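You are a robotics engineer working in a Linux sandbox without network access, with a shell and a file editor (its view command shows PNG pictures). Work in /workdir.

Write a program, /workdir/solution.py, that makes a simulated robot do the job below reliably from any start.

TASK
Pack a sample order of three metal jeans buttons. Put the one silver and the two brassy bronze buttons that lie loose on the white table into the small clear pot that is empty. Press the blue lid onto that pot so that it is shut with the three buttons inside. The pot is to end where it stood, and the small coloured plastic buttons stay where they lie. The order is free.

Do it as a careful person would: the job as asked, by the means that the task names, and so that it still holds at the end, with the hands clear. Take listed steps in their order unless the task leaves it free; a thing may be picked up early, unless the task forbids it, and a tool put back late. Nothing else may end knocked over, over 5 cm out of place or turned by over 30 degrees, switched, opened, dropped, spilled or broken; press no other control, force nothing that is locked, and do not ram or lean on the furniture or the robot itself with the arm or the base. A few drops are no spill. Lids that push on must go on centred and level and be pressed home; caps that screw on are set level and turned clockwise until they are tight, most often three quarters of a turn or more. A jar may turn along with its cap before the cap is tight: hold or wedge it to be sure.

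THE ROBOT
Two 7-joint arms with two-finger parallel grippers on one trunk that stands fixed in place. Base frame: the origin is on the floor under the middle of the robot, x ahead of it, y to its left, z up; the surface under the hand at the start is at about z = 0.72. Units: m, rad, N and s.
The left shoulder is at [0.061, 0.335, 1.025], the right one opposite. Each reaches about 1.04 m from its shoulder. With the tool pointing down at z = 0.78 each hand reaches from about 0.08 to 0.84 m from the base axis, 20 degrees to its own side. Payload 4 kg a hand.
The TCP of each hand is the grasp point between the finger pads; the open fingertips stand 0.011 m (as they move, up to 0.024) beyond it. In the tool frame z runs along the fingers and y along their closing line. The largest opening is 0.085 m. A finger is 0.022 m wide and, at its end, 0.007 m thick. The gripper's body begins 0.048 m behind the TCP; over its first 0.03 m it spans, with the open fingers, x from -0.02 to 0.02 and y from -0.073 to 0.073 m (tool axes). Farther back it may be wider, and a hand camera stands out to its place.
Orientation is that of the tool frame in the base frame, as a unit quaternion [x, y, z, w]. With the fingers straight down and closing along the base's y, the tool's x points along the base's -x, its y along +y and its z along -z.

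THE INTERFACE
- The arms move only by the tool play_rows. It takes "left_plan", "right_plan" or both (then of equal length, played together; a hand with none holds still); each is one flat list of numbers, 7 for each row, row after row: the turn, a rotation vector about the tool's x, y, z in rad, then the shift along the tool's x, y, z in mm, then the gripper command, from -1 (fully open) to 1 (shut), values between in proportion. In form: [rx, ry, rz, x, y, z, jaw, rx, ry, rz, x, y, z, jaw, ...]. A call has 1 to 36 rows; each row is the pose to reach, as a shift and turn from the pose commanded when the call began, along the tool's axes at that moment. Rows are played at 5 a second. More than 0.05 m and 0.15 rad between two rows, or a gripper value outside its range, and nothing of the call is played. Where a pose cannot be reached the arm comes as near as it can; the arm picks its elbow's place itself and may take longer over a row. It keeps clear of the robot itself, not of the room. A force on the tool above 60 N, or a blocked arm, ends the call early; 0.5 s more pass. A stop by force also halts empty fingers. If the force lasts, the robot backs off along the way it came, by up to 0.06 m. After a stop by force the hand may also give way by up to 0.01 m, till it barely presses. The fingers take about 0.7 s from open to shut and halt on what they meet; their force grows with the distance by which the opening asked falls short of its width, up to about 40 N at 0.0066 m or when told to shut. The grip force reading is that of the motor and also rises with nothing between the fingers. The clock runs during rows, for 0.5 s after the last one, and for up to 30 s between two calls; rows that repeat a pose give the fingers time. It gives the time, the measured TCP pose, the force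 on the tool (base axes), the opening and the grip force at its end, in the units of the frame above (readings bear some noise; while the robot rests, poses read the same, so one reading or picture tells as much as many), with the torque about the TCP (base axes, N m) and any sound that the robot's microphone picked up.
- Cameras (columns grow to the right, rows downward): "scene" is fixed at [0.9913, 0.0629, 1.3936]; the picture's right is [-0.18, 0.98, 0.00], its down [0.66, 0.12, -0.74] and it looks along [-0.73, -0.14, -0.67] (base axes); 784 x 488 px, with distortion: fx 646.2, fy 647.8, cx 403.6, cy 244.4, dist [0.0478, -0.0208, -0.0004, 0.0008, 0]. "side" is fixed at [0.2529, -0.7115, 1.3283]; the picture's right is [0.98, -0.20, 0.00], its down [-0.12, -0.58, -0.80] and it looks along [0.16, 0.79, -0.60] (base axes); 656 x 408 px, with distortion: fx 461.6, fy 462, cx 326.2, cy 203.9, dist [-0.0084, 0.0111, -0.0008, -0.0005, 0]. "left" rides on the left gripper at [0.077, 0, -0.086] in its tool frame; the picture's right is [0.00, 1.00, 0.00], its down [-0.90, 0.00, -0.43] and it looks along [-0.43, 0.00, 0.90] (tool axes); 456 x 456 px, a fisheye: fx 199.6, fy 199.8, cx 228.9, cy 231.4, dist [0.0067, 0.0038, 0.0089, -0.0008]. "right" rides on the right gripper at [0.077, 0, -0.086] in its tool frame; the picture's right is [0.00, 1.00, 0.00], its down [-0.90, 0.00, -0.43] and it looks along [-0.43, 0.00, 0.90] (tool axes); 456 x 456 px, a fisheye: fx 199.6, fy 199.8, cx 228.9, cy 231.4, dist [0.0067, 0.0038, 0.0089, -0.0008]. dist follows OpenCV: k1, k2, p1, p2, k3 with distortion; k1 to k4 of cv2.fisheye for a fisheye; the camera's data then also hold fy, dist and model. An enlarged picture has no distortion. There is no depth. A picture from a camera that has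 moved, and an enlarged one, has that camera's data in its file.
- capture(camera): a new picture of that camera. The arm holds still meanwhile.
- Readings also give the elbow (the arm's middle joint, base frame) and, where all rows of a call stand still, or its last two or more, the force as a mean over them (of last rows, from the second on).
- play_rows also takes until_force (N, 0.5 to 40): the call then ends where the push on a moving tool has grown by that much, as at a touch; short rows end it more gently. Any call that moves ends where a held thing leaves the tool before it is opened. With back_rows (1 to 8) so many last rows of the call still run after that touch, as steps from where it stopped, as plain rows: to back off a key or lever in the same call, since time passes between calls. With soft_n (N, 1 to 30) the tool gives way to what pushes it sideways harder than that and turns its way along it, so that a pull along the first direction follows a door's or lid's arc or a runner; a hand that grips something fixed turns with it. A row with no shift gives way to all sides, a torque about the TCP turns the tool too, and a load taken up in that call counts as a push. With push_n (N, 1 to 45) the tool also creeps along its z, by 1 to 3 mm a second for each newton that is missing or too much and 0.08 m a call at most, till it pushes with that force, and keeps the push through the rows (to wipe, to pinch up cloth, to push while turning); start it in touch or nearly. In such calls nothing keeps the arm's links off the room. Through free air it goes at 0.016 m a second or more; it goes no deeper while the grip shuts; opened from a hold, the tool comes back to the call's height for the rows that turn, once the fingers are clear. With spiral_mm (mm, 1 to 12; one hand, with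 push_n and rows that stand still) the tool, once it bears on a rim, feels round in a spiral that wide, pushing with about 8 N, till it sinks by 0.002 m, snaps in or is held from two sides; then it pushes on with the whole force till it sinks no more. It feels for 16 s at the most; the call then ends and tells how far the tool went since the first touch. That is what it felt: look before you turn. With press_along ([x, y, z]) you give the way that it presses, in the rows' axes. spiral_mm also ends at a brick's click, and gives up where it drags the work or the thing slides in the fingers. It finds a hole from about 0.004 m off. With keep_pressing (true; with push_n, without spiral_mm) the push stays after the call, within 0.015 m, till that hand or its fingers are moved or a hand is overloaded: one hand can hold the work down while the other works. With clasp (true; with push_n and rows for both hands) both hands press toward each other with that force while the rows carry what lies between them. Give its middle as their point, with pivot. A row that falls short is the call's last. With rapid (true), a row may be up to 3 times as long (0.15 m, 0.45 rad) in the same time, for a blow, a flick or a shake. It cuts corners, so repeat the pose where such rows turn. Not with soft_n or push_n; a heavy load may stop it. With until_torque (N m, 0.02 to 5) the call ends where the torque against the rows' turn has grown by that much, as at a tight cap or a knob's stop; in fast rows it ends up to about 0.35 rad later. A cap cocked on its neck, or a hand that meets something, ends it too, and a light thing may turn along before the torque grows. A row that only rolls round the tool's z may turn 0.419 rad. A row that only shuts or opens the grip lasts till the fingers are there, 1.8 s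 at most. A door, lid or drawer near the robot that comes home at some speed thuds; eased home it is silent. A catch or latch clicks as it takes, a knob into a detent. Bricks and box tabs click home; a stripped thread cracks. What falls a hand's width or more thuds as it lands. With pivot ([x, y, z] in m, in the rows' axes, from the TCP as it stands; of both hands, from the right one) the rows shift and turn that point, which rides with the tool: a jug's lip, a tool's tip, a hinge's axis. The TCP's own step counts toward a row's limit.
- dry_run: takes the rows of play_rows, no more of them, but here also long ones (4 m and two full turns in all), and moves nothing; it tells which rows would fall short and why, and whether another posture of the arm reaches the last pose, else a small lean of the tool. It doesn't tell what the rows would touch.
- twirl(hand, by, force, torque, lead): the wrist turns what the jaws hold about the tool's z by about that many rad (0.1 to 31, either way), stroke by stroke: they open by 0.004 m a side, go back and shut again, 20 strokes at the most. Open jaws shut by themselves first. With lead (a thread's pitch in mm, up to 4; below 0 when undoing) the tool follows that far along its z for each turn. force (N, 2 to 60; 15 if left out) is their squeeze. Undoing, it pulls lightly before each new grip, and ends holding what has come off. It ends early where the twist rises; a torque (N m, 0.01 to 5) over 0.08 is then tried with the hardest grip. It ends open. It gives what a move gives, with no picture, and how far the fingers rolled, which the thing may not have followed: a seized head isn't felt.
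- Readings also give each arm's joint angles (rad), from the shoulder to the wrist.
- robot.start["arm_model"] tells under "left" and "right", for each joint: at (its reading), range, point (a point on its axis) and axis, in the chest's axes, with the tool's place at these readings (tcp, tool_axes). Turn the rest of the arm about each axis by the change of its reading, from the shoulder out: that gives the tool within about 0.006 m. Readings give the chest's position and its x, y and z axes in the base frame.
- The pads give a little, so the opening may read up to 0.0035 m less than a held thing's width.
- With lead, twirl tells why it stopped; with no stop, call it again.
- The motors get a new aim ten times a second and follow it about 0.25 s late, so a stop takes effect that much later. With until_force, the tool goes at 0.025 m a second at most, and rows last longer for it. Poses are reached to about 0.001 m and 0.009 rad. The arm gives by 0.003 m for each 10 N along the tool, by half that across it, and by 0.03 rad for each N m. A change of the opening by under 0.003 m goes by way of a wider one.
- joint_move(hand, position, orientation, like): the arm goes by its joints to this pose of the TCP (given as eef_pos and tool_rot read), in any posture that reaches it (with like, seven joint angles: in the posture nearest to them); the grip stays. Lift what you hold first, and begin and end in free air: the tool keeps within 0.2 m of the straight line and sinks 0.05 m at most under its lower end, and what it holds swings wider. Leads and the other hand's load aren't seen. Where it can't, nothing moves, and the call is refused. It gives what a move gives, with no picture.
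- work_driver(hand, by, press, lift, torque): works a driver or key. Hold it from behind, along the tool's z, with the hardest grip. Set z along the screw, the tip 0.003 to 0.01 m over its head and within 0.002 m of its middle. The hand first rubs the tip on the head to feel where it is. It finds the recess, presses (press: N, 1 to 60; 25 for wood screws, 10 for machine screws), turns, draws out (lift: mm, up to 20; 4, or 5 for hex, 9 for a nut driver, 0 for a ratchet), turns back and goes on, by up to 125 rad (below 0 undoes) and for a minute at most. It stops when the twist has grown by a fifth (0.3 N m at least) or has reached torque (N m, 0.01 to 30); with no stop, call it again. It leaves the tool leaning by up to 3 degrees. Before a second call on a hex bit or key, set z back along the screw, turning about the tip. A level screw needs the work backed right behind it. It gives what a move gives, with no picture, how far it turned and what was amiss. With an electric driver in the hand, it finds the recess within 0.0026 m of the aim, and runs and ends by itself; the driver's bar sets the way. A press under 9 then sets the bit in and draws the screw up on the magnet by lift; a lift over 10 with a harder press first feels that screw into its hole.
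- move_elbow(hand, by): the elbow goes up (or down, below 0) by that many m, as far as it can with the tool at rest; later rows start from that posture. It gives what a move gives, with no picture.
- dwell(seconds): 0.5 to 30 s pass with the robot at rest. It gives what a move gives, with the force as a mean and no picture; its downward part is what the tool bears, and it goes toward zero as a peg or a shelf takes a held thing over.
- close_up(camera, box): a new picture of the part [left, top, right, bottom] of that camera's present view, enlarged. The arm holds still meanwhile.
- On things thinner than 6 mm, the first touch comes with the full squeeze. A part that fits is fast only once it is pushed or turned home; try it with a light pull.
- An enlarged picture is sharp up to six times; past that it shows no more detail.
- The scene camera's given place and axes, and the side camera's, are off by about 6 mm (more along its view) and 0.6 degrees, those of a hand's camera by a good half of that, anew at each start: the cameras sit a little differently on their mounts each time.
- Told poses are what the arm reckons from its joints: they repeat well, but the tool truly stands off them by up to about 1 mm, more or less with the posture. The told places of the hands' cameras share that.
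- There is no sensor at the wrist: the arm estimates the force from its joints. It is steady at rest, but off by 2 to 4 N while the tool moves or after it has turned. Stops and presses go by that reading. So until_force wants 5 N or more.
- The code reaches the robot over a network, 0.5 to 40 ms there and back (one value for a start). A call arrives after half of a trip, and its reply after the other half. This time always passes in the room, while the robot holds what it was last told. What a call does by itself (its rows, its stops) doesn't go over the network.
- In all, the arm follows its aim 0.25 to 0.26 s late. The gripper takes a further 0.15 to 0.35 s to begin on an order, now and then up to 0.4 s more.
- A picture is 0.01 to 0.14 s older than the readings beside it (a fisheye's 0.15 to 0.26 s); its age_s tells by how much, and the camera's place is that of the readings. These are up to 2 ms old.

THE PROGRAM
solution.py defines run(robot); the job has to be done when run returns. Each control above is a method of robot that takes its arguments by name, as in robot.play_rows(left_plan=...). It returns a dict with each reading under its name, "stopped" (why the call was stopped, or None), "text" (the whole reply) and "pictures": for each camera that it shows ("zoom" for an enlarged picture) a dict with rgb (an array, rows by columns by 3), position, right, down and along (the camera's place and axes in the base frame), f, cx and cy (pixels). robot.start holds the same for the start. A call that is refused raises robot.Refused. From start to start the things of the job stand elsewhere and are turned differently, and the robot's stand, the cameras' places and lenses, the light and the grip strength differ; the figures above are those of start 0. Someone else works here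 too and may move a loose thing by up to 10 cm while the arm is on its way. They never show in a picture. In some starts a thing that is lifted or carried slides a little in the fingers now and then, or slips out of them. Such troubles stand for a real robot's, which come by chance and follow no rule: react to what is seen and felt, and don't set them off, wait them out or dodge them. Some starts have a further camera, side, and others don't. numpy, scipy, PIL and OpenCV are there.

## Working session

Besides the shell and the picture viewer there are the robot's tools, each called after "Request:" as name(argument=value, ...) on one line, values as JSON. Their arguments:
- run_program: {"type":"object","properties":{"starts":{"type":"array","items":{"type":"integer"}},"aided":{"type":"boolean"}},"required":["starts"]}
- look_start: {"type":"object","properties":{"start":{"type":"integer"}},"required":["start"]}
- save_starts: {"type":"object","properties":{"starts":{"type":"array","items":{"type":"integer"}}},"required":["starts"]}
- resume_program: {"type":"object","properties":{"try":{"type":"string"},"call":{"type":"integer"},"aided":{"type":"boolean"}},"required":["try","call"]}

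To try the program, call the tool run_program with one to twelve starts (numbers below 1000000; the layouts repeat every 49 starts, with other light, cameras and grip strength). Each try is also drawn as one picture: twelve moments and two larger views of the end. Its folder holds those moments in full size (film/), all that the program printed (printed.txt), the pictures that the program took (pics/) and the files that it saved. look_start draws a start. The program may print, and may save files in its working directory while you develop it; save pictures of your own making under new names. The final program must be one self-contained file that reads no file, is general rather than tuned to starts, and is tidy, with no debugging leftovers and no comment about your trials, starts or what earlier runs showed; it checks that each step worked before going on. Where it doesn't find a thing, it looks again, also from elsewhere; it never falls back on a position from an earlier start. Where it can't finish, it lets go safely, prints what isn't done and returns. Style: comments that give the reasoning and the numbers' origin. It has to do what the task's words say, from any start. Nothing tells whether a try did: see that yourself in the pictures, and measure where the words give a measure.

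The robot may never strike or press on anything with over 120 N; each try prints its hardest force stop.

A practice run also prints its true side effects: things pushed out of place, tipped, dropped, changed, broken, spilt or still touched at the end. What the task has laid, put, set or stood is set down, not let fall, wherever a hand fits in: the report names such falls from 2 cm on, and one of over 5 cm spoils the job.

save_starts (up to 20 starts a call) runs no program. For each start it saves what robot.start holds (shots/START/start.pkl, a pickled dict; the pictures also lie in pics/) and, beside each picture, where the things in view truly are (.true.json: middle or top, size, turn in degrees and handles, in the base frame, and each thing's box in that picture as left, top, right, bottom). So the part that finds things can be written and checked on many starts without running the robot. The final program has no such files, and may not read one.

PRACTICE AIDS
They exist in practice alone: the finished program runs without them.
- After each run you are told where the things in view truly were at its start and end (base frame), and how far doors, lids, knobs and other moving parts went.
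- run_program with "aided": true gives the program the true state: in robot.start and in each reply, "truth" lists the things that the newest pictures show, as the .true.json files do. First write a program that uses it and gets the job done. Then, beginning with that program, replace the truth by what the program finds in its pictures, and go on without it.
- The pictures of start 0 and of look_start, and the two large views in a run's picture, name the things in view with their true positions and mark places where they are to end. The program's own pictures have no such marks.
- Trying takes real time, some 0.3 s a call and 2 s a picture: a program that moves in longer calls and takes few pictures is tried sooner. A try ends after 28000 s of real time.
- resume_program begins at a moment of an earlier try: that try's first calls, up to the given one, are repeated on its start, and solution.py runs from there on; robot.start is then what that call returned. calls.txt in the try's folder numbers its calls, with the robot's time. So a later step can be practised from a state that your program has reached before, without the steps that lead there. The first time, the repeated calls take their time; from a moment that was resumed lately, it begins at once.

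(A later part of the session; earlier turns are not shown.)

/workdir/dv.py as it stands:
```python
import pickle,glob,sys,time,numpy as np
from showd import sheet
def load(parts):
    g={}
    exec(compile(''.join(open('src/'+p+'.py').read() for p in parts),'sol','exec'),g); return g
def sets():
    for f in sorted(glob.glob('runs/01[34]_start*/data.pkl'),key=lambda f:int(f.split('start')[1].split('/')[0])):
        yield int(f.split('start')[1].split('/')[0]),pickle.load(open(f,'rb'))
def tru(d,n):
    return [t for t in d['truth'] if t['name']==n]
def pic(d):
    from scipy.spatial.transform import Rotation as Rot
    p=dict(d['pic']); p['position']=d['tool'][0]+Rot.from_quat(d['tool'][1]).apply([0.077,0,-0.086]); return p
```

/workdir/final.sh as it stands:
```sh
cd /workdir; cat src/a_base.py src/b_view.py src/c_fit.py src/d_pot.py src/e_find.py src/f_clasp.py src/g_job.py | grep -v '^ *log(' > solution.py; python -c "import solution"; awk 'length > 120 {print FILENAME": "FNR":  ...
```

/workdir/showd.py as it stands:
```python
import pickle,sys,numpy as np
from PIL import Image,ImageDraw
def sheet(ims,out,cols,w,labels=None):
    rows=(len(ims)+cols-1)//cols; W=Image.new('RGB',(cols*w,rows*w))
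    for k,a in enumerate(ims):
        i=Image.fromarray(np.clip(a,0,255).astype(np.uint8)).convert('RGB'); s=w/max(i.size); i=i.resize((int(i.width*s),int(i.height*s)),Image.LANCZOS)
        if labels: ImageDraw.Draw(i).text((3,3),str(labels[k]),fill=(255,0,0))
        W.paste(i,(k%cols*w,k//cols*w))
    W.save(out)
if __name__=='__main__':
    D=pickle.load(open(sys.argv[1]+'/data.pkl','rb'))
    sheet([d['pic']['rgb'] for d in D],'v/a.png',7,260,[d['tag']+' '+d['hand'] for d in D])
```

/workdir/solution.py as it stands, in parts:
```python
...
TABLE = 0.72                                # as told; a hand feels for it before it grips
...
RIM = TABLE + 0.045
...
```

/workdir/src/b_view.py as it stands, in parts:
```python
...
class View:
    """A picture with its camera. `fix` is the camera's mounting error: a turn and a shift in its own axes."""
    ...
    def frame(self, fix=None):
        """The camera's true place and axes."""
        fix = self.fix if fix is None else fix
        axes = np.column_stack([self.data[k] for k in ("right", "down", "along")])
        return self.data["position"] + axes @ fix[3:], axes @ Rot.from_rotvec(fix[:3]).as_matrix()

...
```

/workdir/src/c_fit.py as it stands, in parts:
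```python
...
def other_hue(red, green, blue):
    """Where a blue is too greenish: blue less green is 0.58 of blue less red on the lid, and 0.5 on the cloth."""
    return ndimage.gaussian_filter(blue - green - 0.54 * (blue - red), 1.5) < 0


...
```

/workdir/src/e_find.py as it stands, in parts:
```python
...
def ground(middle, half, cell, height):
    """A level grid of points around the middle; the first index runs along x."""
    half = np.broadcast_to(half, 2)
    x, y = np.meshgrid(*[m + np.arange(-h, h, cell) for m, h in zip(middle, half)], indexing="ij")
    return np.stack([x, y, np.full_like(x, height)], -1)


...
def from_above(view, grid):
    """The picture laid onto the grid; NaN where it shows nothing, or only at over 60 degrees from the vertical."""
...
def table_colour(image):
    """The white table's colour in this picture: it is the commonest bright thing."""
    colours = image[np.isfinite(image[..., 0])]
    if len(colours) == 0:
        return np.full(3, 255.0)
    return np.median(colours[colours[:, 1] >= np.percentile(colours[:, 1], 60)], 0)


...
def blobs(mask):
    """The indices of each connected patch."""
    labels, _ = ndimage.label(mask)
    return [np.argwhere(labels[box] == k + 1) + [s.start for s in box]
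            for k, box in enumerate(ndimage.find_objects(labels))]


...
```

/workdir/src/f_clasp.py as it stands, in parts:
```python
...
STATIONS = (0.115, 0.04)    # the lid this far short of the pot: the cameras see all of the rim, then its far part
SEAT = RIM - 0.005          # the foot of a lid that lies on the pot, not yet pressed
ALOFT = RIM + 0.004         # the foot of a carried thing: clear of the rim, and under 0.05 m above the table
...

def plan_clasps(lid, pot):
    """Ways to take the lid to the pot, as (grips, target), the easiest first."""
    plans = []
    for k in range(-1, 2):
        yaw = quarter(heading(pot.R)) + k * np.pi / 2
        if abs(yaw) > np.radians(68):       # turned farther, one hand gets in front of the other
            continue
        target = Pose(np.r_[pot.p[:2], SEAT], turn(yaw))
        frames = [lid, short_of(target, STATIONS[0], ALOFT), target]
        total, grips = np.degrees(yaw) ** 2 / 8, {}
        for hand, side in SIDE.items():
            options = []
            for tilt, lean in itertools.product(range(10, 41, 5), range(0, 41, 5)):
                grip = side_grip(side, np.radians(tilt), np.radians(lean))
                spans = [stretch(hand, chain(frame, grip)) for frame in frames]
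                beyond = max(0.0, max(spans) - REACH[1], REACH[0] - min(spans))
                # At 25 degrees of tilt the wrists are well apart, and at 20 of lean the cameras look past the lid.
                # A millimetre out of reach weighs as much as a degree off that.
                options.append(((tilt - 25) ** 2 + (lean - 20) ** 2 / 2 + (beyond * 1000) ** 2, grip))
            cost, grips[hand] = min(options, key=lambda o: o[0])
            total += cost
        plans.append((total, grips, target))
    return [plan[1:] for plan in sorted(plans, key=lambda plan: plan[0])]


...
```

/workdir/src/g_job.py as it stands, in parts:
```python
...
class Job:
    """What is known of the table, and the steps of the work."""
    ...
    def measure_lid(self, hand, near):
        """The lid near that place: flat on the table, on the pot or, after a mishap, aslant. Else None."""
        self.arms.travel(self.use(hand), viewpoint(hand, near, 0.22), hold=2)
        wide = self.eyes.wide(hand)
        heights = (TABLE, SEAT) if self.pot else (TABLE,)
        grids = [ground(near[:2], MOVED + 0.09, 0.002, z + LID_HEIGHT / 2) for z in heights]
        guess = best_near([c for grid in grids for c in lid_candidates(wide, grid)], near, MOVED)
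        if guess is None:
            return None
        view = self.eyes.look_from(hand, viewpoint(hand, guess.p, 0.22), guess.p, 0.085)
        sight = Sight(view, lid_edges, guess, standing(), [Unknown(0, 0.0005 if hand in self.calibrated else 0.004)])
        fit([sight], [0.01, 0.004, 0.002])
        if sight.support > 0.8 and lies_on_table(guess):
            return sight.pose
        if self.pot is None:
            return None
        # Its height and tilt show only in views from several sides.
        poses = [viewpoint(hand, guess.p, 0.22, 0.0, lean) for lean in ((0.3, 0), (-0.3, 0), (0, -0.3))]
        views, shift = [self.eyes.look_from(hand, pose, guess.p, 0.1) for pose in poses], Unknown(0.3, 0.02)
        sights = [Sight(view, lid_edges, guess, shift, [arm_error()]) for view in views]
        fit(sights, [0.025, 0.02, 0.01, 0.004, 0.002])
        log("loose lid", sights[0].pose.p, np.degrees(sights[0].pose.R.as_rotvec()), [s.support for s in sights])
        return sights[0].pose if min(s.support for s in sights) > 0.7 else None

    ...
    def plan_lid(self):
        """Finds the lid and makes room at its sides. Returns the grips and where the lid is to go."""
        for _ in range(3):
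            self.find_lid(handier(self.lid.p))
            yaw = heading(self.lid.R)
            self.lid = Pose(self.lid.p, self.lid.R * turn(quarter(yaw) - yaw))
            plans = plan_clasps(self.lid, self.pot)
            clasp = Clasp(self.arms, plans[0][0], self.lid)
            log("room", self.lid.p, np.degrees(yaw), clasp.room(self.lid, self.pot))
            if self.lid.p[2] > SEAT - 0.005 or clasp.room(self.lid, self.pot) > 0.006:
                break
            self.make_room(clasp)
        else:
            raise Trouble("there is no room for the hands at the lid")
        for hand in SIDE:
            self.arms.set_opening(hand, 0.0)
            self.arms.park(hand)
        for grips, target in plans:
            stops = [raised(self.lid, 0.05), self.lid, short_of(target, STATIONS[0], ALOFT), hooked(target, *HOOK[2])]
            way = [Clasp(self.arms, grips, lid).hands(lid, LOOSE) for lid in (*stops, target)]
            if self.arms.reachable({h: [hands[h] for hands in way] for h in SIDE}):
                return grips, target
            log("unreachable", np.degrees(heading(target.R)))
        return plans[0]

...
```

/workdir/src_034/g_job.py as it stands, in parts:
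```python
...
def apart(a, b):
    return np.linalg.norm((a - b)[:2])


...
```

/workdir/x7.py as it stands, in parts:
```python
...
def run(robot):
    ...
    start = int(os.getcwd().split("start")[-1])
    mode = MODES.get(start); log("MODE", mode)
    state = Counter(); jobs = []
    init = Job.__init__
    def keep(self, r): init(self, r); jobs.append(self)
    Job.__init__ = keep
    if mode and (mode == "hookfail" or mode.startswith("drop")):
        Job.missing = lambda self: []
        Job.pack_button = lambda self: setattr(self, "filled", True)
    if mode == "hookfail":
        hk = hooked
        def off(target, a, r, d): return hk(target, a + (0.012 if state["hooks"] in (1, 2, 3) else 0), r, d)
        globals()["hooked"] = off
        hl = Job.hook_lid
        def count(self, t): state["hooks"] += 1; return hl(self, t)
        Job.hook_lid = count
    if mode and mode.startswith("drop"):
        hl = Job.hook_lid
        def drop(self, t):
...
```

```bash
cd /workdir && cat > t20.py <<'E'
import json, glob, sys, numpy as np
from PIL import Image
from dv import load
g=load(['a_base','b_view','c_fit','d_pot','e_find'])
globals().update(g)
def picture(f):
    j=json.load(open(f[:-4]+'.json')); j['rgb']=np.array(Image.open(f).convert('RGB')); return j
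files=sorted(glob.glob('runs/039_start24/pics/*.png'))
files=[f for f in files if 'zoom' not in f and 136<int(f.split('/')[-1].split('_')[0])<215]
print(json.load(open(files[0][:-4]+'.json')).keys())
for f in files:
    v=View(picture(f))
    out=[]
    for z in (0.7247,0.745,0.7647):
        grid=ground((0.56,-0.27),0.15,0.002,z)
        image=from_above(v,grid)
        red,green,blue=np.moveaxis(np.nan_to_num(image/table_colour(image)),-1,0)
        mask=ndimage.binary_opening((red<0.8*blue)&(blue>0.2)&~other_hue(red,green,blue),iterations=2)
        for cells in blobs(ndimage.binary_fill_holes(mask)):
            middle,sides,deg=cv2.minAreaRect(grid[tuple(cells.T)][:,:2].astype(np.float32))
            area=len(cells)*.002**2
            if 0.003<area<0.02 and abs(middle[1]+.27)<.07: out.append((z,np.round(middle,3).tolist(),np.round(sides,3).tolist(),round(area,4),round(max(abs(np.array(sides)-0.102))/0.02+abs(area/0.01-1)/0.3,2)))
    print(f.split('/')[-1],np.round(v.frame()[0],2),out)
E
python t20.py; sed -n 1,95p src/b_view.py | grep -n "def \|class "; sed -n 150,215p runs/039_start24/calls.txt | cut -c1-60 | tr '\n' ';'
```

```text
dict_keys(['position', 'right', 'down', 'along', 'f', 'cx', 'cy', 'fy', 'dist', 'model', 'age_s'])
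138_right.png [ 0.64 -0.31  0.96] [(0.7247, [0.555, -0.268], [0.127, 0.084], 0.0088, np.float64(1.62)), (0.745, [0.563, -0.271], [0.115, 0.077], 0.0073, np.float64(2.16)), (0.7647, [0.571, -0.275], [0.103, 0.069], 0.006, np.float64(2.99))]
143_right.png [ 0.66 -0.32  0.96] [(0.7247, [0.556, -0.26], [0.111, 0.079], 0.0078, np.float64(1.92)), (0.745, [0.565, -0.265], [0.1, 0.071], 0.0064, np.float64(2.71)), (0.7647, [0.575, -0.27], [0.09, 0.065], 0.0053, np.float64(3.43))]
150_left.png [0.57 0.1  0.93] []
152_left.png [0.57 0.1  0.93] []
155_left.png [ 0.71 -0.07  1.01] [(0.7247, [0.551, -0.296], [0.15, 0.097], 0.011, np.float64(2.75)), (0.745, [0.562, -0.28], [0.14, 0.089], 0.0095, np.float64(2.07)), (0.7647, [0.573, -0.264], [0.129, 0.083], 0.0081, np.float64(1.99))]
159_left.png [ 0.43 -0.04  1.01] [(0.7247, [0.54, -0.266], [0.113, 0.052], 0.005, np.float64(4.16)), (0.745, [0.532, -0.249], [0.104, 0.048], 0.0043, np.float64(4.57)), (0.7647, [0.525, -0.233], [0.096, 0.045], 0.0037, np.float64(4.97))]
163_right.png [ 0.71 -0.37  1.01] [(0.7247, [0.551, -0.259], [0.12, 0.069], 0.0075, np.float64(2.5)), (0.745, [0.562, -0.267], [0.111, 0.064], 0.0064, np.float64(3.1)), (0.7647, [0.573, -0.275], [0.103, 0.059], 0.0055, np.float64(3.62))]
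167_right.png [ 0.43 -0.29  1.01] [(0.7247, [0.584, -0.268], [0.114, 0.12], 0.0106, np.float64(1.11)), (0.745, [0.573, -0.269], [0.105, 0.112], 0.0092, np.float64(0.78)), (0.7647, [0.563, -0.271], [0.098, 0.103], 0.0078, np.float64(0.93))]
170_right.png [ 0.43 -0.54  1.01] []
172_scene.png [ 0.56 -0.1   1.77] [(0.7247, [0.565, -0.272], [0.105, 0.097], 0.0095, np.float64(0.42)), (0.745, [0.565, -0.269], [0.103, 0.095], 0.0091, np.float64(0.65)), (0.7647, [0.565, -0.265], [0.102, 0.092], 0.0088, np.float64(0.88))]
173_side.png [0.85 0.38 1.46] [(0.7247, [0.557, -0.285], [0.1, 0.141], 0.0107, np.float64(2.19)), (0.745, [0.563, -0.267], [0.138, 0.097], 0.0101, np.float64(1.84)), (0.7647, [0.573, -0.249], [0.095, 0.134], 0.0096, np.float64(1.76))]
176_left.png [ 0.58 -0.24  0.94] [(0.7247, [0.563, -0.282], [0.122, 0.101], 0.0112, np.float64(1.4)), (0.745, [0.565, -0.278], [0.111, 0.092], 0.0091, np.float64(0.81)), (0.7647, [0.567, -0.274], [0.099, 0.082], 0.0073, np.float64(1.88))]
183_right.png [ 0.69 -0.34  0.95] [(0.7247, [0.554, -0.254], [0.107, 0.069], 0.0067, np.float64(2.76)), (0.745, [0.566, -0.262], [0.096, 0.063], 0.0056, np.float64(3.45)), (0.7647, [0.578, -0.27], [0.087, 0.056], 0.0045, np.float64(4.11))]
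189_left.png [0.57 0.1  0.93] []
193_left.png [ 0.59 -0.24  0.94] [(0.7247, [0.562, -0.283], [0.122, 0.101], 0.0111, np.float64(1.38)), (0.745, [0.565, -0.278], [0.11, 0.091], 0.0091, np.float64(0.85)), (0.7647, [0.567, -0.274], [0.099, 0.082], 0.0073, np.float64(1.93))]
196_left.png [0.66 0.16 1.01] [(0.7247, [0.566, -0.266], [0.101, 0.107], 0.0074, np.float64(1.13)), (0.745, [0.574, -0.236], [0.094, 0.1], 0.0064, np.float64(1.59)), (0.7647, [0.564, -0.215], [0.079, 0.1], 0.0054, np.float64(2.66))]
199_left.png [0.38 0.19 1.01] []
204_right.png [ 0.66 -0.14  1.01] [(0.7247, [0.555, -0.293], [0.139, 0.1], 0.0114, np.float64(2.29)), (0.745, [0.563, -0.282], [0.129, 0.093], 0.0098, np.float64(1.4)), (0.7647, [0.57, -0.271], [0.12, 0.086], 0.0084, np.float64(1.43))]
207_right.png [ 0.38 -0.06  1.01] []
210_right.png [ 0.38 -0.31  1.01] [(0.7247, [0.543, -0.264], [0.057, 0.106], 0.0041, np.float64(4.22)), (0.745, [0.531, -0.268], [0.053, 0.098], 0.0035, np.float64(4.61))]
212_scene.png [ 0.56 -0.1   1.77] [(0.7247, [0.565, -0.272], [0.105, 0.097], 0.0095, np.float64(0.44)), (0.745, [0.565, -0.269], [0.103, 0.095], 0.0091, np.float64(0.65)), (0.7647, [0.565, -0.265], [0.102, 0.092], 0.0088, np.float64(0.89))]
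213_side.png [0.85 0.38 1.46] [(0.7247, [0.555, -0.286], [0.141, 0.1], 0.0107, np.float64(2.19)), (0.745, [0.563, -0.267], [0.138, 0.097], 0.0101, np.float64(1.84)), (0.7647, [0.571, -0.249], [0.134, 0.094], 0.0096, np.float64(1.76))]
4:def pixels(camera, local):
23:class View:
26:    def __init__(self, picture, fix=None):
31:    def frame(self, fix=None):
37:    def project(self, points, fix=None):
41:    def sample(self, uv, image=None):
50:def viewpoint(hand, target, distance, yaw=0.0, lean=(0.0, 0.0)):
59:class Eyes:
62:    def __init__(self, arms):
66:    def view(self, hand, picture):
71:    def wide(self, hand):
74:    def fixed(self):
79:    def close(self, hand, centre, radius):
92:    def look_from(self, hand, pose, centre, radius):
150 209.1 s play_rows;151 209.1 s capture;152 210.2 s play_rows;153 214.7 s joint_move;154 214.7 s dry_run;155 217.8 s play_rows;156 217.8 s close_up;157 217.9 s capture;158 218.1 s close_up;159 219.1 s play_rows;160 221.4 s joint_move;161 221.4 s dry_run;162 224.9 s play_rows;163 224.9 s capture;164 225.1 s dry_run;165 228.4 s play_rows;166 228.4 s capture;167 228.4 s dry_run;168 232.2 s play_rows;169 232.2 s capture;170 232.2 s dry_run;171 235.1 s play_rows;172 235.1 s capture;173 238.5 s joint_move;174 238.5 s dry_run;175 242.0 s play_rows;176 242.0 s capture;177 242.0 s dry_run;178 245.1 s play_rows;179 245.1 s capture;180 245.1 s dry_run;181 247.8 s play_rows;182 247.8 s capture;183 249.7 s joint_move;184 249.7 s capture;185 249.8 s capture;186 250.4 s dry_run;187 255.9 s play_rows;188 255.9 s capture;189 256.9 s play_rows;190 261.4 s joint_move;191 261.4 s dry_run;192 264.5 s play_rows;193 264.5 s close_up;194 264.6 s capture;195 264.8 s dry_run;196 266.3 s play_rows;197 266.3 s close_up;198 266.4 s capture;199 266.5 s close_up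;200 267.5 s play_rows;201 270.0 s joint_move;202 270.0 s dry_run;203 273.5 s play_rows;204 273.5 s capture;205 273.7 s dry_run;206 277.0 s play_rows;207 277.0 s capture;208 277.0 s dry_run;209 280.1 s play_rows;210 280.1 s capture;211 280.1 s dry_run;212 283.1 s play_rows;213 283.1 s capture;214 287.6 s joint_move;215 287.6 s dry_run;
```

```bash
cd /workdir && grep -c unreachable runs/03[56]_*/log.txt | grep -v ':0'; grep -n "def best_near" -A8 src/e_find.py; cp -r src src_039; python - <<'E'
p='src/g_job.py'; s=open(p).read()
old="""        heights = (TABLE, SEAT) if self.pot else (TABLE,)
"""
new="""        # It lies on the table or on the pot; once it has been lost it may also lean from the one to the other.
        heights = np.linspace(TABLE, SEAT, 3 if self.lid_lost else 2) if self.pot else [TABLE]
"""
assert old in s; s=s.replace(old,new)
old="""            plans = plan_clasps(self.lid, self.pot)
"""
new="""            plans = [plan for lean in LEANS for plan in plan_clasps(self.lid, self.pot, lean)]
"""
assert old in s; s=s.replace(old,new)
open(p,'w').write(s)
p='src/f_clasp.py'; s=open(p).read()
old="""SEAT = RIM - 0.005 """
new="""LEANS = (20, 5)             # degrees; at 20 the cameras look past the lid, but one that lies aslant may not allow that
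SEAT = RIM - 0.005 """
assert old in s; s=s.replace(old,new,1)
old='''def plan_clasps(lid, pot):
    """Ways to take the lid to the pot, as (grips, target), the easiest first."""
'''
new='''def plan_clasps(lid, pot, wanted):
    """Ways to take the lid to the pot with about the wanted lean, as (grips, target), the easiest first."""
'''
assert old in s; s=s.replace(old,new)
old="""                # At 25 degrees of tilt the wrists are well apart, and at 20 of lean the cameras look past the lid.
                # A millimetre out of reach weighs as much as a degree off that.
                options.append(((tilt - 25) ** 2 + (lean - 20) ** 2 / 2 + (beyond * 1000) ** 2, grip))
"""
new="""                # At 25 degrees of tilt the wrists are well apart. A millimetre out of reach weighs as much as a degree.
                options.append(((tilt - 25) ** 2 + (lean - wanted) ** 2 / 2 + (beyond * 1000) ** 2, grip))
"""
assert old in s; s=s.replace(old,new)
open(p,'w').write(s)
p='x7.py'; s=open(p).read()
s=s.replace('''        Job.pack_button = lambda self: setattr(self, "filled", True)
''','''        Job.pack_button = lambda self: setattr(self, "filled", True)
        globals()["SETBACKS"] = 4
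''')
import re
s=re.sub(r'MODES = .*','MODES = {24: "drop_70_10", 3: "drop_35_20", 7: "drop_65_0", 12: "drop_60_-20", 17: "drop_75_0"}',s)
open(p,'w').write(s)
E
sh final.sh; sh build.sh x7.py; tail -1 solution.py
```

```text
179:def best_near(candidates, point, within):
180-    """The pose of the weightiest (weight, pose) candidate that lies near the point, or None."""
181-    near = [c for c in candidates if apart(c[1].p, point) < within]
182-    return max(near, key=lambda c: c[0])[1] if near else None
183-
184-
185-def flat_buttons(grid, tone, tint):
186-    """Those that lie flat show a circle: 17 mm across in bronze, 20 mm in silver.
187-
undefined h top
undefined s top
unused local first play
unused local count move
unused local v outline
unused local view misses
unused local field flat_buttons
unused local ring flat_buttons
unused local slip seen_at
unused local way carry
unused local grid survey
unused local least survey
unused local grid search
unused local wide measure_lid
unused local shift measure_lid
unused local known find_button
unused local floor set_down_in_pot
unused local shift see_lid
unused local way plan_lid
unused local mounts hook_lid
unused local shift hook_lid
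unused local pot hook_lid
unused local outward release_lid
unused local rise release_lid
unused run
dups []
attrs missing set()
MODES = {24: "drop_70_10", 3: "drop_35_20", 7: "drop_65_0", 12: "drop_60_-20", 17: "drop_75_0"}
```

Request:
run_program(starts=[24,3,7,12,17])

```text
start 24: the program ran to its end; ended at 340 s after 262 calls; force stops 0; side effects: none; picture: runs/040_start24/film.png
truly, at the start (base frame, m): 20 mm jeans button middle [0.431, -0.328, 0.724], turned -166.0 degrees; stock pot middle [0.624, -0.309, 0.742], turned -119.0 degrees; 17 mm bronze jeans button middle [0.376, 0.05, 0.724], turned 121.0 degrees; 17 mm bronze jeans button middle [0.306, -0.076, 0.724], turned 177.0 degrees; pot lid middle [0.52, 0.1, 0.725], turned 90.0 degrees; folded cloth middle [0.588, -0.588, 0.722], its own corners [[0.712, -0.706, 0.721], [0.712, -0.463, 0.721], [0.646, -0.462, 0.722], [0.637, -0.714, 0.721]], 61% lying open; 13 mm shank button middle [0.7, -0.26, 0.723], turned 140.0 degrees; marker cap middle [0.665, 0.01, 0.73], turned 80.0 degrees; packing slip middle [0.67, 0.095, 0.72], its own corners [[0.707, 0.043, 0.72], [0.707, 0.147, 0.72], [0.633, 0.147, 0.72], [0.633, 0.043, 0.72]], 100% lying open; 14 mm shank button middle [0.79, -0.404, 0.723], turned 172.0 degrees
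truly, at the end (base frame, m): 20 mm jeans button middle [0.431, -0.328, 0.724], turned -166.0 degrees; stock pot middle [0.626, -0.308, 0.742], turned -118.0 degrees; 17 mm bronze jeans button middle [0.376, 0.05, 0.724], turned 121.0 degrees; 17 mm bronze jeans button middle [0.306, -0.076, 0.724], turned 177.0 degrees; pot lid middle [0.626, -0.308, 0.764], turned 62.0 degrees; folded cloth middle [0.588, -0.588, 0.722], its own corners [[0.712, -0.706, 0.721], [0.712, -0.463, 0.721], [0.646, -0.462, 0.722], [0.637, -0.714, 0.721]], 61% lying open; big tub lid middle [0.305, -0.8, 0.725], turned 90.0 degrees
Setback: the lid is not between the hands
Setback: the lid is not between the hands
Setback: the pot is not where it was
Done: the three buttons are in the pot, the lid has snapped shut, and the pot is 1 mm from where it stood.

start 3: the program ran to its end; ended at 320 s after 228 calls; force stops 0; side effects: none; picture: runs/040_start3/film.png
truly, at the start (base frame, m): 20 mm jeans button middle [0.301, -0.422, 0.724], turned -141.0 degrees; stock pot middle [0.54, -0.019, 0.742], turned 5.0 degrees; 17 mm bronze jeans button middle [0.361, 0.057, 0.724], turned -140.0 degrees; 17 mm bronze jeans button middle [0.298, 0.041, 0.724], turned 100.0 degrees; pot lid middle [0.52, 0.15, 0.725], turned 90.0 degrees; marker cap middle [0.665, 0.06, 0.73], turned 80.0 degrees; packing slip middle [0.67, 0.145, 0.72], its own corners [[0.707, 0.093, 0.72], [0.707, 0.197, 0.72], [0.633, 0.197, 0.72], [0.633, 0.093, 0.72]], 100% lying open; folded cloth middle [0.588, -0.538, 0.722], its own corners [[0.712, -0.656, 0.721], [0.712, -0.413, 0.721], [0.646, -0.412, 0.722], [0.637, -0.664, 0.721]], 61% lying open; 20 mm bronze jeans button middle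 [0.787, -0.036, 0.727], turned -150.0 degrees; marker pen middle [0.714, 0.053, 0.729], turned 80.0 degrees; 20 mm bronze jeans button middle [0.787, -0.014, 0.727], turned -98.0 degrees; sorting pot middle [0.805, -0.025, 0.742], turned 84.0 degrees; digital scale middle [0.865, -0.2, 0.729], turned 86.0 degrees
truly, at the end (base frame, m): 20 mm jeans button middle [0.301, -0.422, 0.724], turned -141.0 degrees; stock pot middle [0.541, -0.018, 0.742], turned 6.0 degrees; 17 mm bronze jeans button middle [0.361, 0.057, 0.724], turned -140.0 degrees; 17 mm bronze jeans button middle [0.298, 0.041, 0.724], turned 100.0 degrees; folded cloth middle [0.588, -0.538, 0.722], its own corners [[0.712, -0.656, 0.721], [0.712, -0.413, 0.721], [0.646, -0.412, 0.722], [0.637, -0.664, 0.721]], 61% lying open; big tub lid middle [0.305, -0.75, 0.725], turned 90.0 degrees
Setback: the lid is not between the hands
Setback: the lid is not between the hands
Done: the three buttons are in the pot, the lid has snapped shut, and the pot is 1 mm from where it stood.

start 7: the program ran to its end; ended at 313 s after 217 calls; force stops 0; side effects: none; picture: runs/040_start7/film.png
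truly, at the start (base frame, m): 20 mm jeans button middle [0.224, -0.107, 0.724], turned -138.0 degrees; stock pot middle [0.564, -0.047, 0.742], turned 29.0 degrees; 17 mm bronze jeans button middle [0.366, 0.088, 0.724], turned -125.0 degrees; 17 mm bronze jeans button middle [0.263, 0.027, 0.724], turned 90.0 degrees; pot lid middle [0.52, 0.15, 0.725], turned 90.0 degrees; packing slip middle [0.67, 0.145, 0.72], its own corners [[0.707, 0.093, 0.72], [0.707, 0.197, 0.72], [0.633, 0.197, 0.72], [0.633, 0.093, 0.72]], 100% lying open; marker cap middle [0.665, 0.06, 0.73], turned 80.0 degrees; marker pen middle [0.714, 0.053, 0.729], turned 80.0 degrees; 13 mm shank button middle [0.7, -0.21, 0.723], turned 140.0 degrees; ink pad middle [0.8, 0.145, 0.728], turned 90.0 degrees
truly, at the end (base frame, m): 20 mm jeans button middle [0.224, -0.107, 0.724], turned -138.0 degrees; stock pot middle [0.565, -0.045, 0.742], turned 30.0 degrees; 17 mm bronze jeans button middle [0.366, 0.088, 0.724], turned -125.0 degrees; 17 mm bronze jeans button middle [0.263, 0.027, 0.724], turned 90.0 degrees; folded cloth middle [0.588, -0.538, 0.722], its own corners [[0.712, -0.656, 0.721], [0.712, -0.413, 0.721], [0.646, -0.412, 0.722], [0.637, -0.664, 0.721]], 61% lying open; big tub lid middle [0.305, -0.75, 0.725], turned 90.0 degrees
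Setback: the lid is not between the hands
Setback: the lid is not between the hands
Done: the three buttons are in the pot, the lid has snapped shut, and the pot is 1 mm from where it stood.

start 12: the program ran to its end; ended at 436 s after 315 calls; force stops 0; side effects: none; picture: runs/040_start12/film.png
truly, at the start (base frame, m): 20 mm jeans button middle [0.448, -0.407, 0.724], turned -12.0 degrees; stock pot middle [0.567, -0.19, 0.742], turned -142.0 degrees; 17 mm bronze jeans button middle [0.386, -0.241, 0.724], turned -44.0 degrees; 17 mm bronze jeans button middle [0.356, -0.019, 0.724], turned -103.0 degrees; marker cap middle [0.665, 0.06, 0.73], turned 80.0 degrees; pot lid middle [0.52, 0.15, 0.725], turned 90.0 degrees; marker pen middle [0.714, 0.053, 0.729], turned 80.0 degrees; packing slip middle [0.67, 0.145, 0.72], its own corners [[0.707, 0.093, 0.72], [0.707, 0.197, 0.72], [0.633, 0.197, 0.72], [0.633, 0.093, 0.72]], 100% lying open; folded cloth middle [0.587, -0.538, 0.722], its own corners [[0.712, -0.656, 0.721], [0.712, -0.413, 0.721], [0.646, -0.412, 0.722], [0.636, -0.664, 0.721]], 61% lying open; 20 mm bronze jeans button middle [0.787, -0.014, 0.727], turned -98.0 degrees; 20 mm bronze jeans button middle [0.787, -0.036, 0.727], turned -150.0 degrees; sorting pot middle [0.805, -0.025, 0.742], turned 84.0 degrees; 20 mm bronze jeans button middle [0.805, -0.025, 0.727], turned 104.0 degrees; 13 mm shank button middle [0.7, -0.21, 0.723], turned 140.0 degrees; 20 mm bronze jeans button middle [0.823, -0.014, 0.727], turned 12.0 degrees
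truly, at the end (base frame, m): 20 mm jeans button middle [0.448, -0.407, 0.724], turned -12.0 degrees; stock pot middle [0.565, -0.191, 0.742], turned -143.0 degrees; 17 mm bronze jeans button middle [0.386, -0.241, 0.724], turned -44.0 degrees; 17 mm bronze jeans button middle [0.356, -0.019, 0.724], turned -103.0 degrees; folded cloth middle [0.587, -0.538, 0.722], its own corners [[0.712, -0.656, 0.721], [0.712, -0.413, 0.721], [0.646, -0.412, 0.722], [0.636, -0.664, 0.721]], 61% lying open; pot lid middle [0.565, -0.191, 0.764], turned -143.0 degrees; big tub lid middle [0.305, -0.75, 0.725], turned 90.0 degrees
Setback: the lid is not between the hands
Setback: the lid is not between the hands
Setback: the lid does not lie level on the pot
Setback: the pot is not to be seen
Done: the three buttons are in the pot, the lid has snapped shut, and the pot is 1 mm from where it stood.

start 17: the program ran to its end; ended at 324 s after 211 calls; force stops 0; side effects: none; picture: runs/040_start17/film.png
truly, at the start (base frame, m): 20 mm jeans button middle [0.275, -0.245, 0.724], turned -43.0 degrees; stock pot middle [0.522, 0.02, 0.742], turned 52.0 degrees; 17 mm bronze jeans button middle [0.366, -0.024, 0.724], turned 54.0 degrees; 17 mm bronze jeans button middle [0.361, 0.019, 0.724], turned 5.0 degrees; pot lid middle [0.52, 0.15, 0.725], turned 90.0 degrees; packing slip middle [0.67, 0.145, 0.72], its own corners [[0.707, 0.093, 0.72], [0.707, 0.197, 0.72], [0.633, 0.197, 0.72], [0.633, 0.093, 0.72]], 100% lying open; marker cap middle [0.665, 0.06, 0.73], turned 80.0 degrees; 13 mm shank button middle [0.7, -0.21, 0.723], turned 140.0 degrees; marker pen middle [0.714, 0.053, 0.729], turned 80.0 degrees; ink pad middle [0.8, 0.145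, 0.728], turned 90.0 degrees; 20 mm bronze jeans button middle [0.787, -0.036, 0.727], turned -150.0 degrees
truly, at the end (base frame, m): 20 mm jeans button middle [0.275, -0.245, 0.724], turned -43.0 degrees; stock pot middle [0.522, 0.02, 0.742], turned 52.0 degrees; 17 mm bronze jeans button middle [0.366, -0.024, 0.724], turned 54.0 degrees; 17 mm bronze jeans button middle [0.361, 0.019, 0.724], turned 5.0 degrees; folded cloth middle [0.587, -0.538, 0.722], its own corners [[0.712, -0.656, 0.721], [0.712, -0.413, 0.721], [0.646, -0.412, 0.722], [0.636, -0.664, 0.721]], 61% lying open; big tub lid middle [0.305, -0.75, 0.725], turned 90.0 degrees
Setback: the lid is not between the hands
Setback: the lid is not between the hands
Setback: a pose was out of reach
Setback: a pose was out of reach
Setback: a pose was out of reach
Not done: the three buttons are in the pot, but the lid is not pressed onto it.
```

```bash
cd /workdir; cut -c1-200 runs/040_start17/log.txt | sed -n 5,30p; echo ---; cut -c1-200 runs/040_start12/log.txt | sed -n 8,60p | grep -v '^pot\|^survey'; sh final.sh > /dev/null; wc solution.py; grep -n -i 'start [0-9]\|trial\|debug\|run [0-9]\|truth\|open(\|pickle\|imwrite\|TODO' solution.py; grep -n 'print(' solution.py
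```

```text
pot left [[([0.5221, 0.0196]), -37.9, 1.0], [([0.5221, 0.0196]), -37.9, 1.0]] 1.0
room [0.5199 0.1497 0.72  ] 0.1913 -0.0137
slid 180.1913 0.09 [0.4299 0.1494 0.72  ]
room [0.4256 0.1494 0.72  ] -0.0457 0.0292
lid [ 0.2 -0.5  0.5] [-0.1  0.1  0. ] [0.81 0.82]
lid [ 0.5 -1.6 -0. ] [ 0.1 -0.  -0.1] [0.69 0.72]
DROPPED
lid [-1.5  5.8  3.1] [-0.5 -2.  -3.7] [0.71 0.68 0.04 0.01]
SETBACK the lid is not between the hands
lid [-1.7  5.   2.7] [-0.4 -1.2 -1.8] [0.04 0.01]
SETBACK the lid is not between the hands
pot left [[([0.5224, 0.0192]), -37.8, 0.7073], [([0.5224, 0.0193]), -37.8, 0.6951], [([0.5407, 0.005 ]), -37.9, 0.4878]] 0.7073
pot left [[([0.5223, 0.0193]), -37.8, 0.6524], [([0.5223, 0.0193]), -37.8, 0.6524], [([0.5402, 0.006 ]), -36.6, 0.4878]] 0.6524
packed []
loose lid [0.4583 0.0599 0.7456] [ -5.6814 -28.4309 -39.7322] [0.9728, 1.0, 1.0]
room [0.4583 0.0599 0.7456] -41.7862 0.025
unreachable -37.7874
unreachable 52.2126
SETBACK a pose was out of reach
pot left [[([0.5219, 0.0192]), -37.9, 0.5915], [([0.5219, 0.0192]), -38.0, 0.5854], [([0.5453, 0.002 ]), -36.2, 0.5671]] 0.5915
pot left [[([0.5222, 0.0194]), -37.9, 0.6951], [([0.5222, 0.0194]), -37.9, 0.6951], [([0.5457, 0.0027]), -34.8, 0.3659]] 0.6951
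packed []
loose lid [0.4582 0.0599 0.7458] [ -5.715  -28.551  -39.7212] [0.9565, 1.0, 1.0]
room [0.4582 0.0599 0.7458] -41.7913 0.025
unreachable -37.9302
unreachable 52.0698
---
lid [ 0.8 -0.1 -0.6] [ 0.6  0.1 -0.4] [0.72 0.71]
DROPPED
lid [ 5.2 -1.5  4.8] [ 0.4 -0.  -0.9] [0.65 0.59 0.05 0.01]
SETBACK the lid is not between the hands
lid [ 4.4 -2.7  1.2] [ 0.4 -0.1 -1.5] [0.04 0.  ]
SETBACK the lid is not between the hands
packed []
loose lid [ 0.5268 -0.2392  0.7486] [ 32.778  -13.2415 -43.2026] [1.0, 0.9511, 1.0]
room [ 0.5268 -0.2392  0.7486] -44.5324 0.0199
unreachable 38.137
unreachable -51.863
lid [-0.3  0.1  0.1] [-0.5 -0.1  0.1] [0.99 0.82]
lid [-0.3 -1.2 -3. ] [ 3.4 -0.3 -0.2] [0.73 0.73]
lid [-0.4 -0.5 -0.6] [-1.5 -0.3  1.1] [0.8  0.64 0.73 0.78]
lid [ 0.4  0.2 -0.6] [-0.1  0.  -0.4] [0.8  0.64 0.42 0.43 0.72 0.78]
lid [-5.7 -0.8  1.4] [ 0.2 -5.1 -0.2] [0.66 0.74]
hooked False [ 0.5723 -0.1962  0.7632]
lid [-5.7 -0.7 -0.1] [-0.4 -5.1 -0.5] [0.66 0.74]
lid [0.1 0.8 0.3] [-0.2 -0.1 -0.3] [0.98 0.62 0.66 0.74]
lid [-0.2 -0.3 -0.3] [ 0.7 -0.1  0.5] [0.99 0.61 0.45 0.44 0.66 0.74]
lid [-1.  -0.1  0.8] [-0.8  0.1 -0.9] [0.66 0.74]
hooked True [ 0.5853 -0.1953  0.7626]
loose lid [ 0.5783 -0.1986  0.7627] [ 5.2551  1.6565 36.3485] [1.0, 1.0, 1.0]
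SETBACK the lid does not lie level on the pot
SETBACK the pot is not to be seen
loose lid [ 0.5778 -0.199   0.7626] [ 5.2041  1.727  36.2319] [1.0, 1.0, 1.0]
room [ 0.5778 -0.199   0.7626] 36.26 0.0046
lid [ 0.7 -0.1  0.3] [-0.2 -0.1  0.1] [0.83 0.81]
lid [ 0.8 -1.  -0.8] [-1.9 -0.  -0.6] [0.72 0.71]
lid [-0.2 -0.1 -0.1] [0.5 0.8 0.2] [0.96 1.   0.72 0.71]
lid [-0.1  0.2 -0.1] [-0.6  0.1 -0.1] [0.98 1.   0.44 0.43 0.72 0.71]
lid [ 0.  -0.5 -0.1] [ 0.4  0.8 -0.3] [0.72 0.71]
hooked True [ 0.5844 -0.1972  0.7617]
loose lid [ 0.5655 -0.1904  0.7602] [ 0.186   0.0356 36.9984] [1.0, 1.0, 1.0]
press [ 0.0015  0.0002 -0.0015] ['snap']
after -0.0012
 1482  9955 76627 solution.py
1448:            print("Setback:", mishap)
1477:        print("Done: the three buttons are in the pot, the lid has snapped shut, "
1480:        print("Not done: the three buttons are in the pot, but the lid is not pressed onto it.")
1482:        print(f"Not done: the pot is open and lacks these buttons: {', '.join(job.missing())}.")
```

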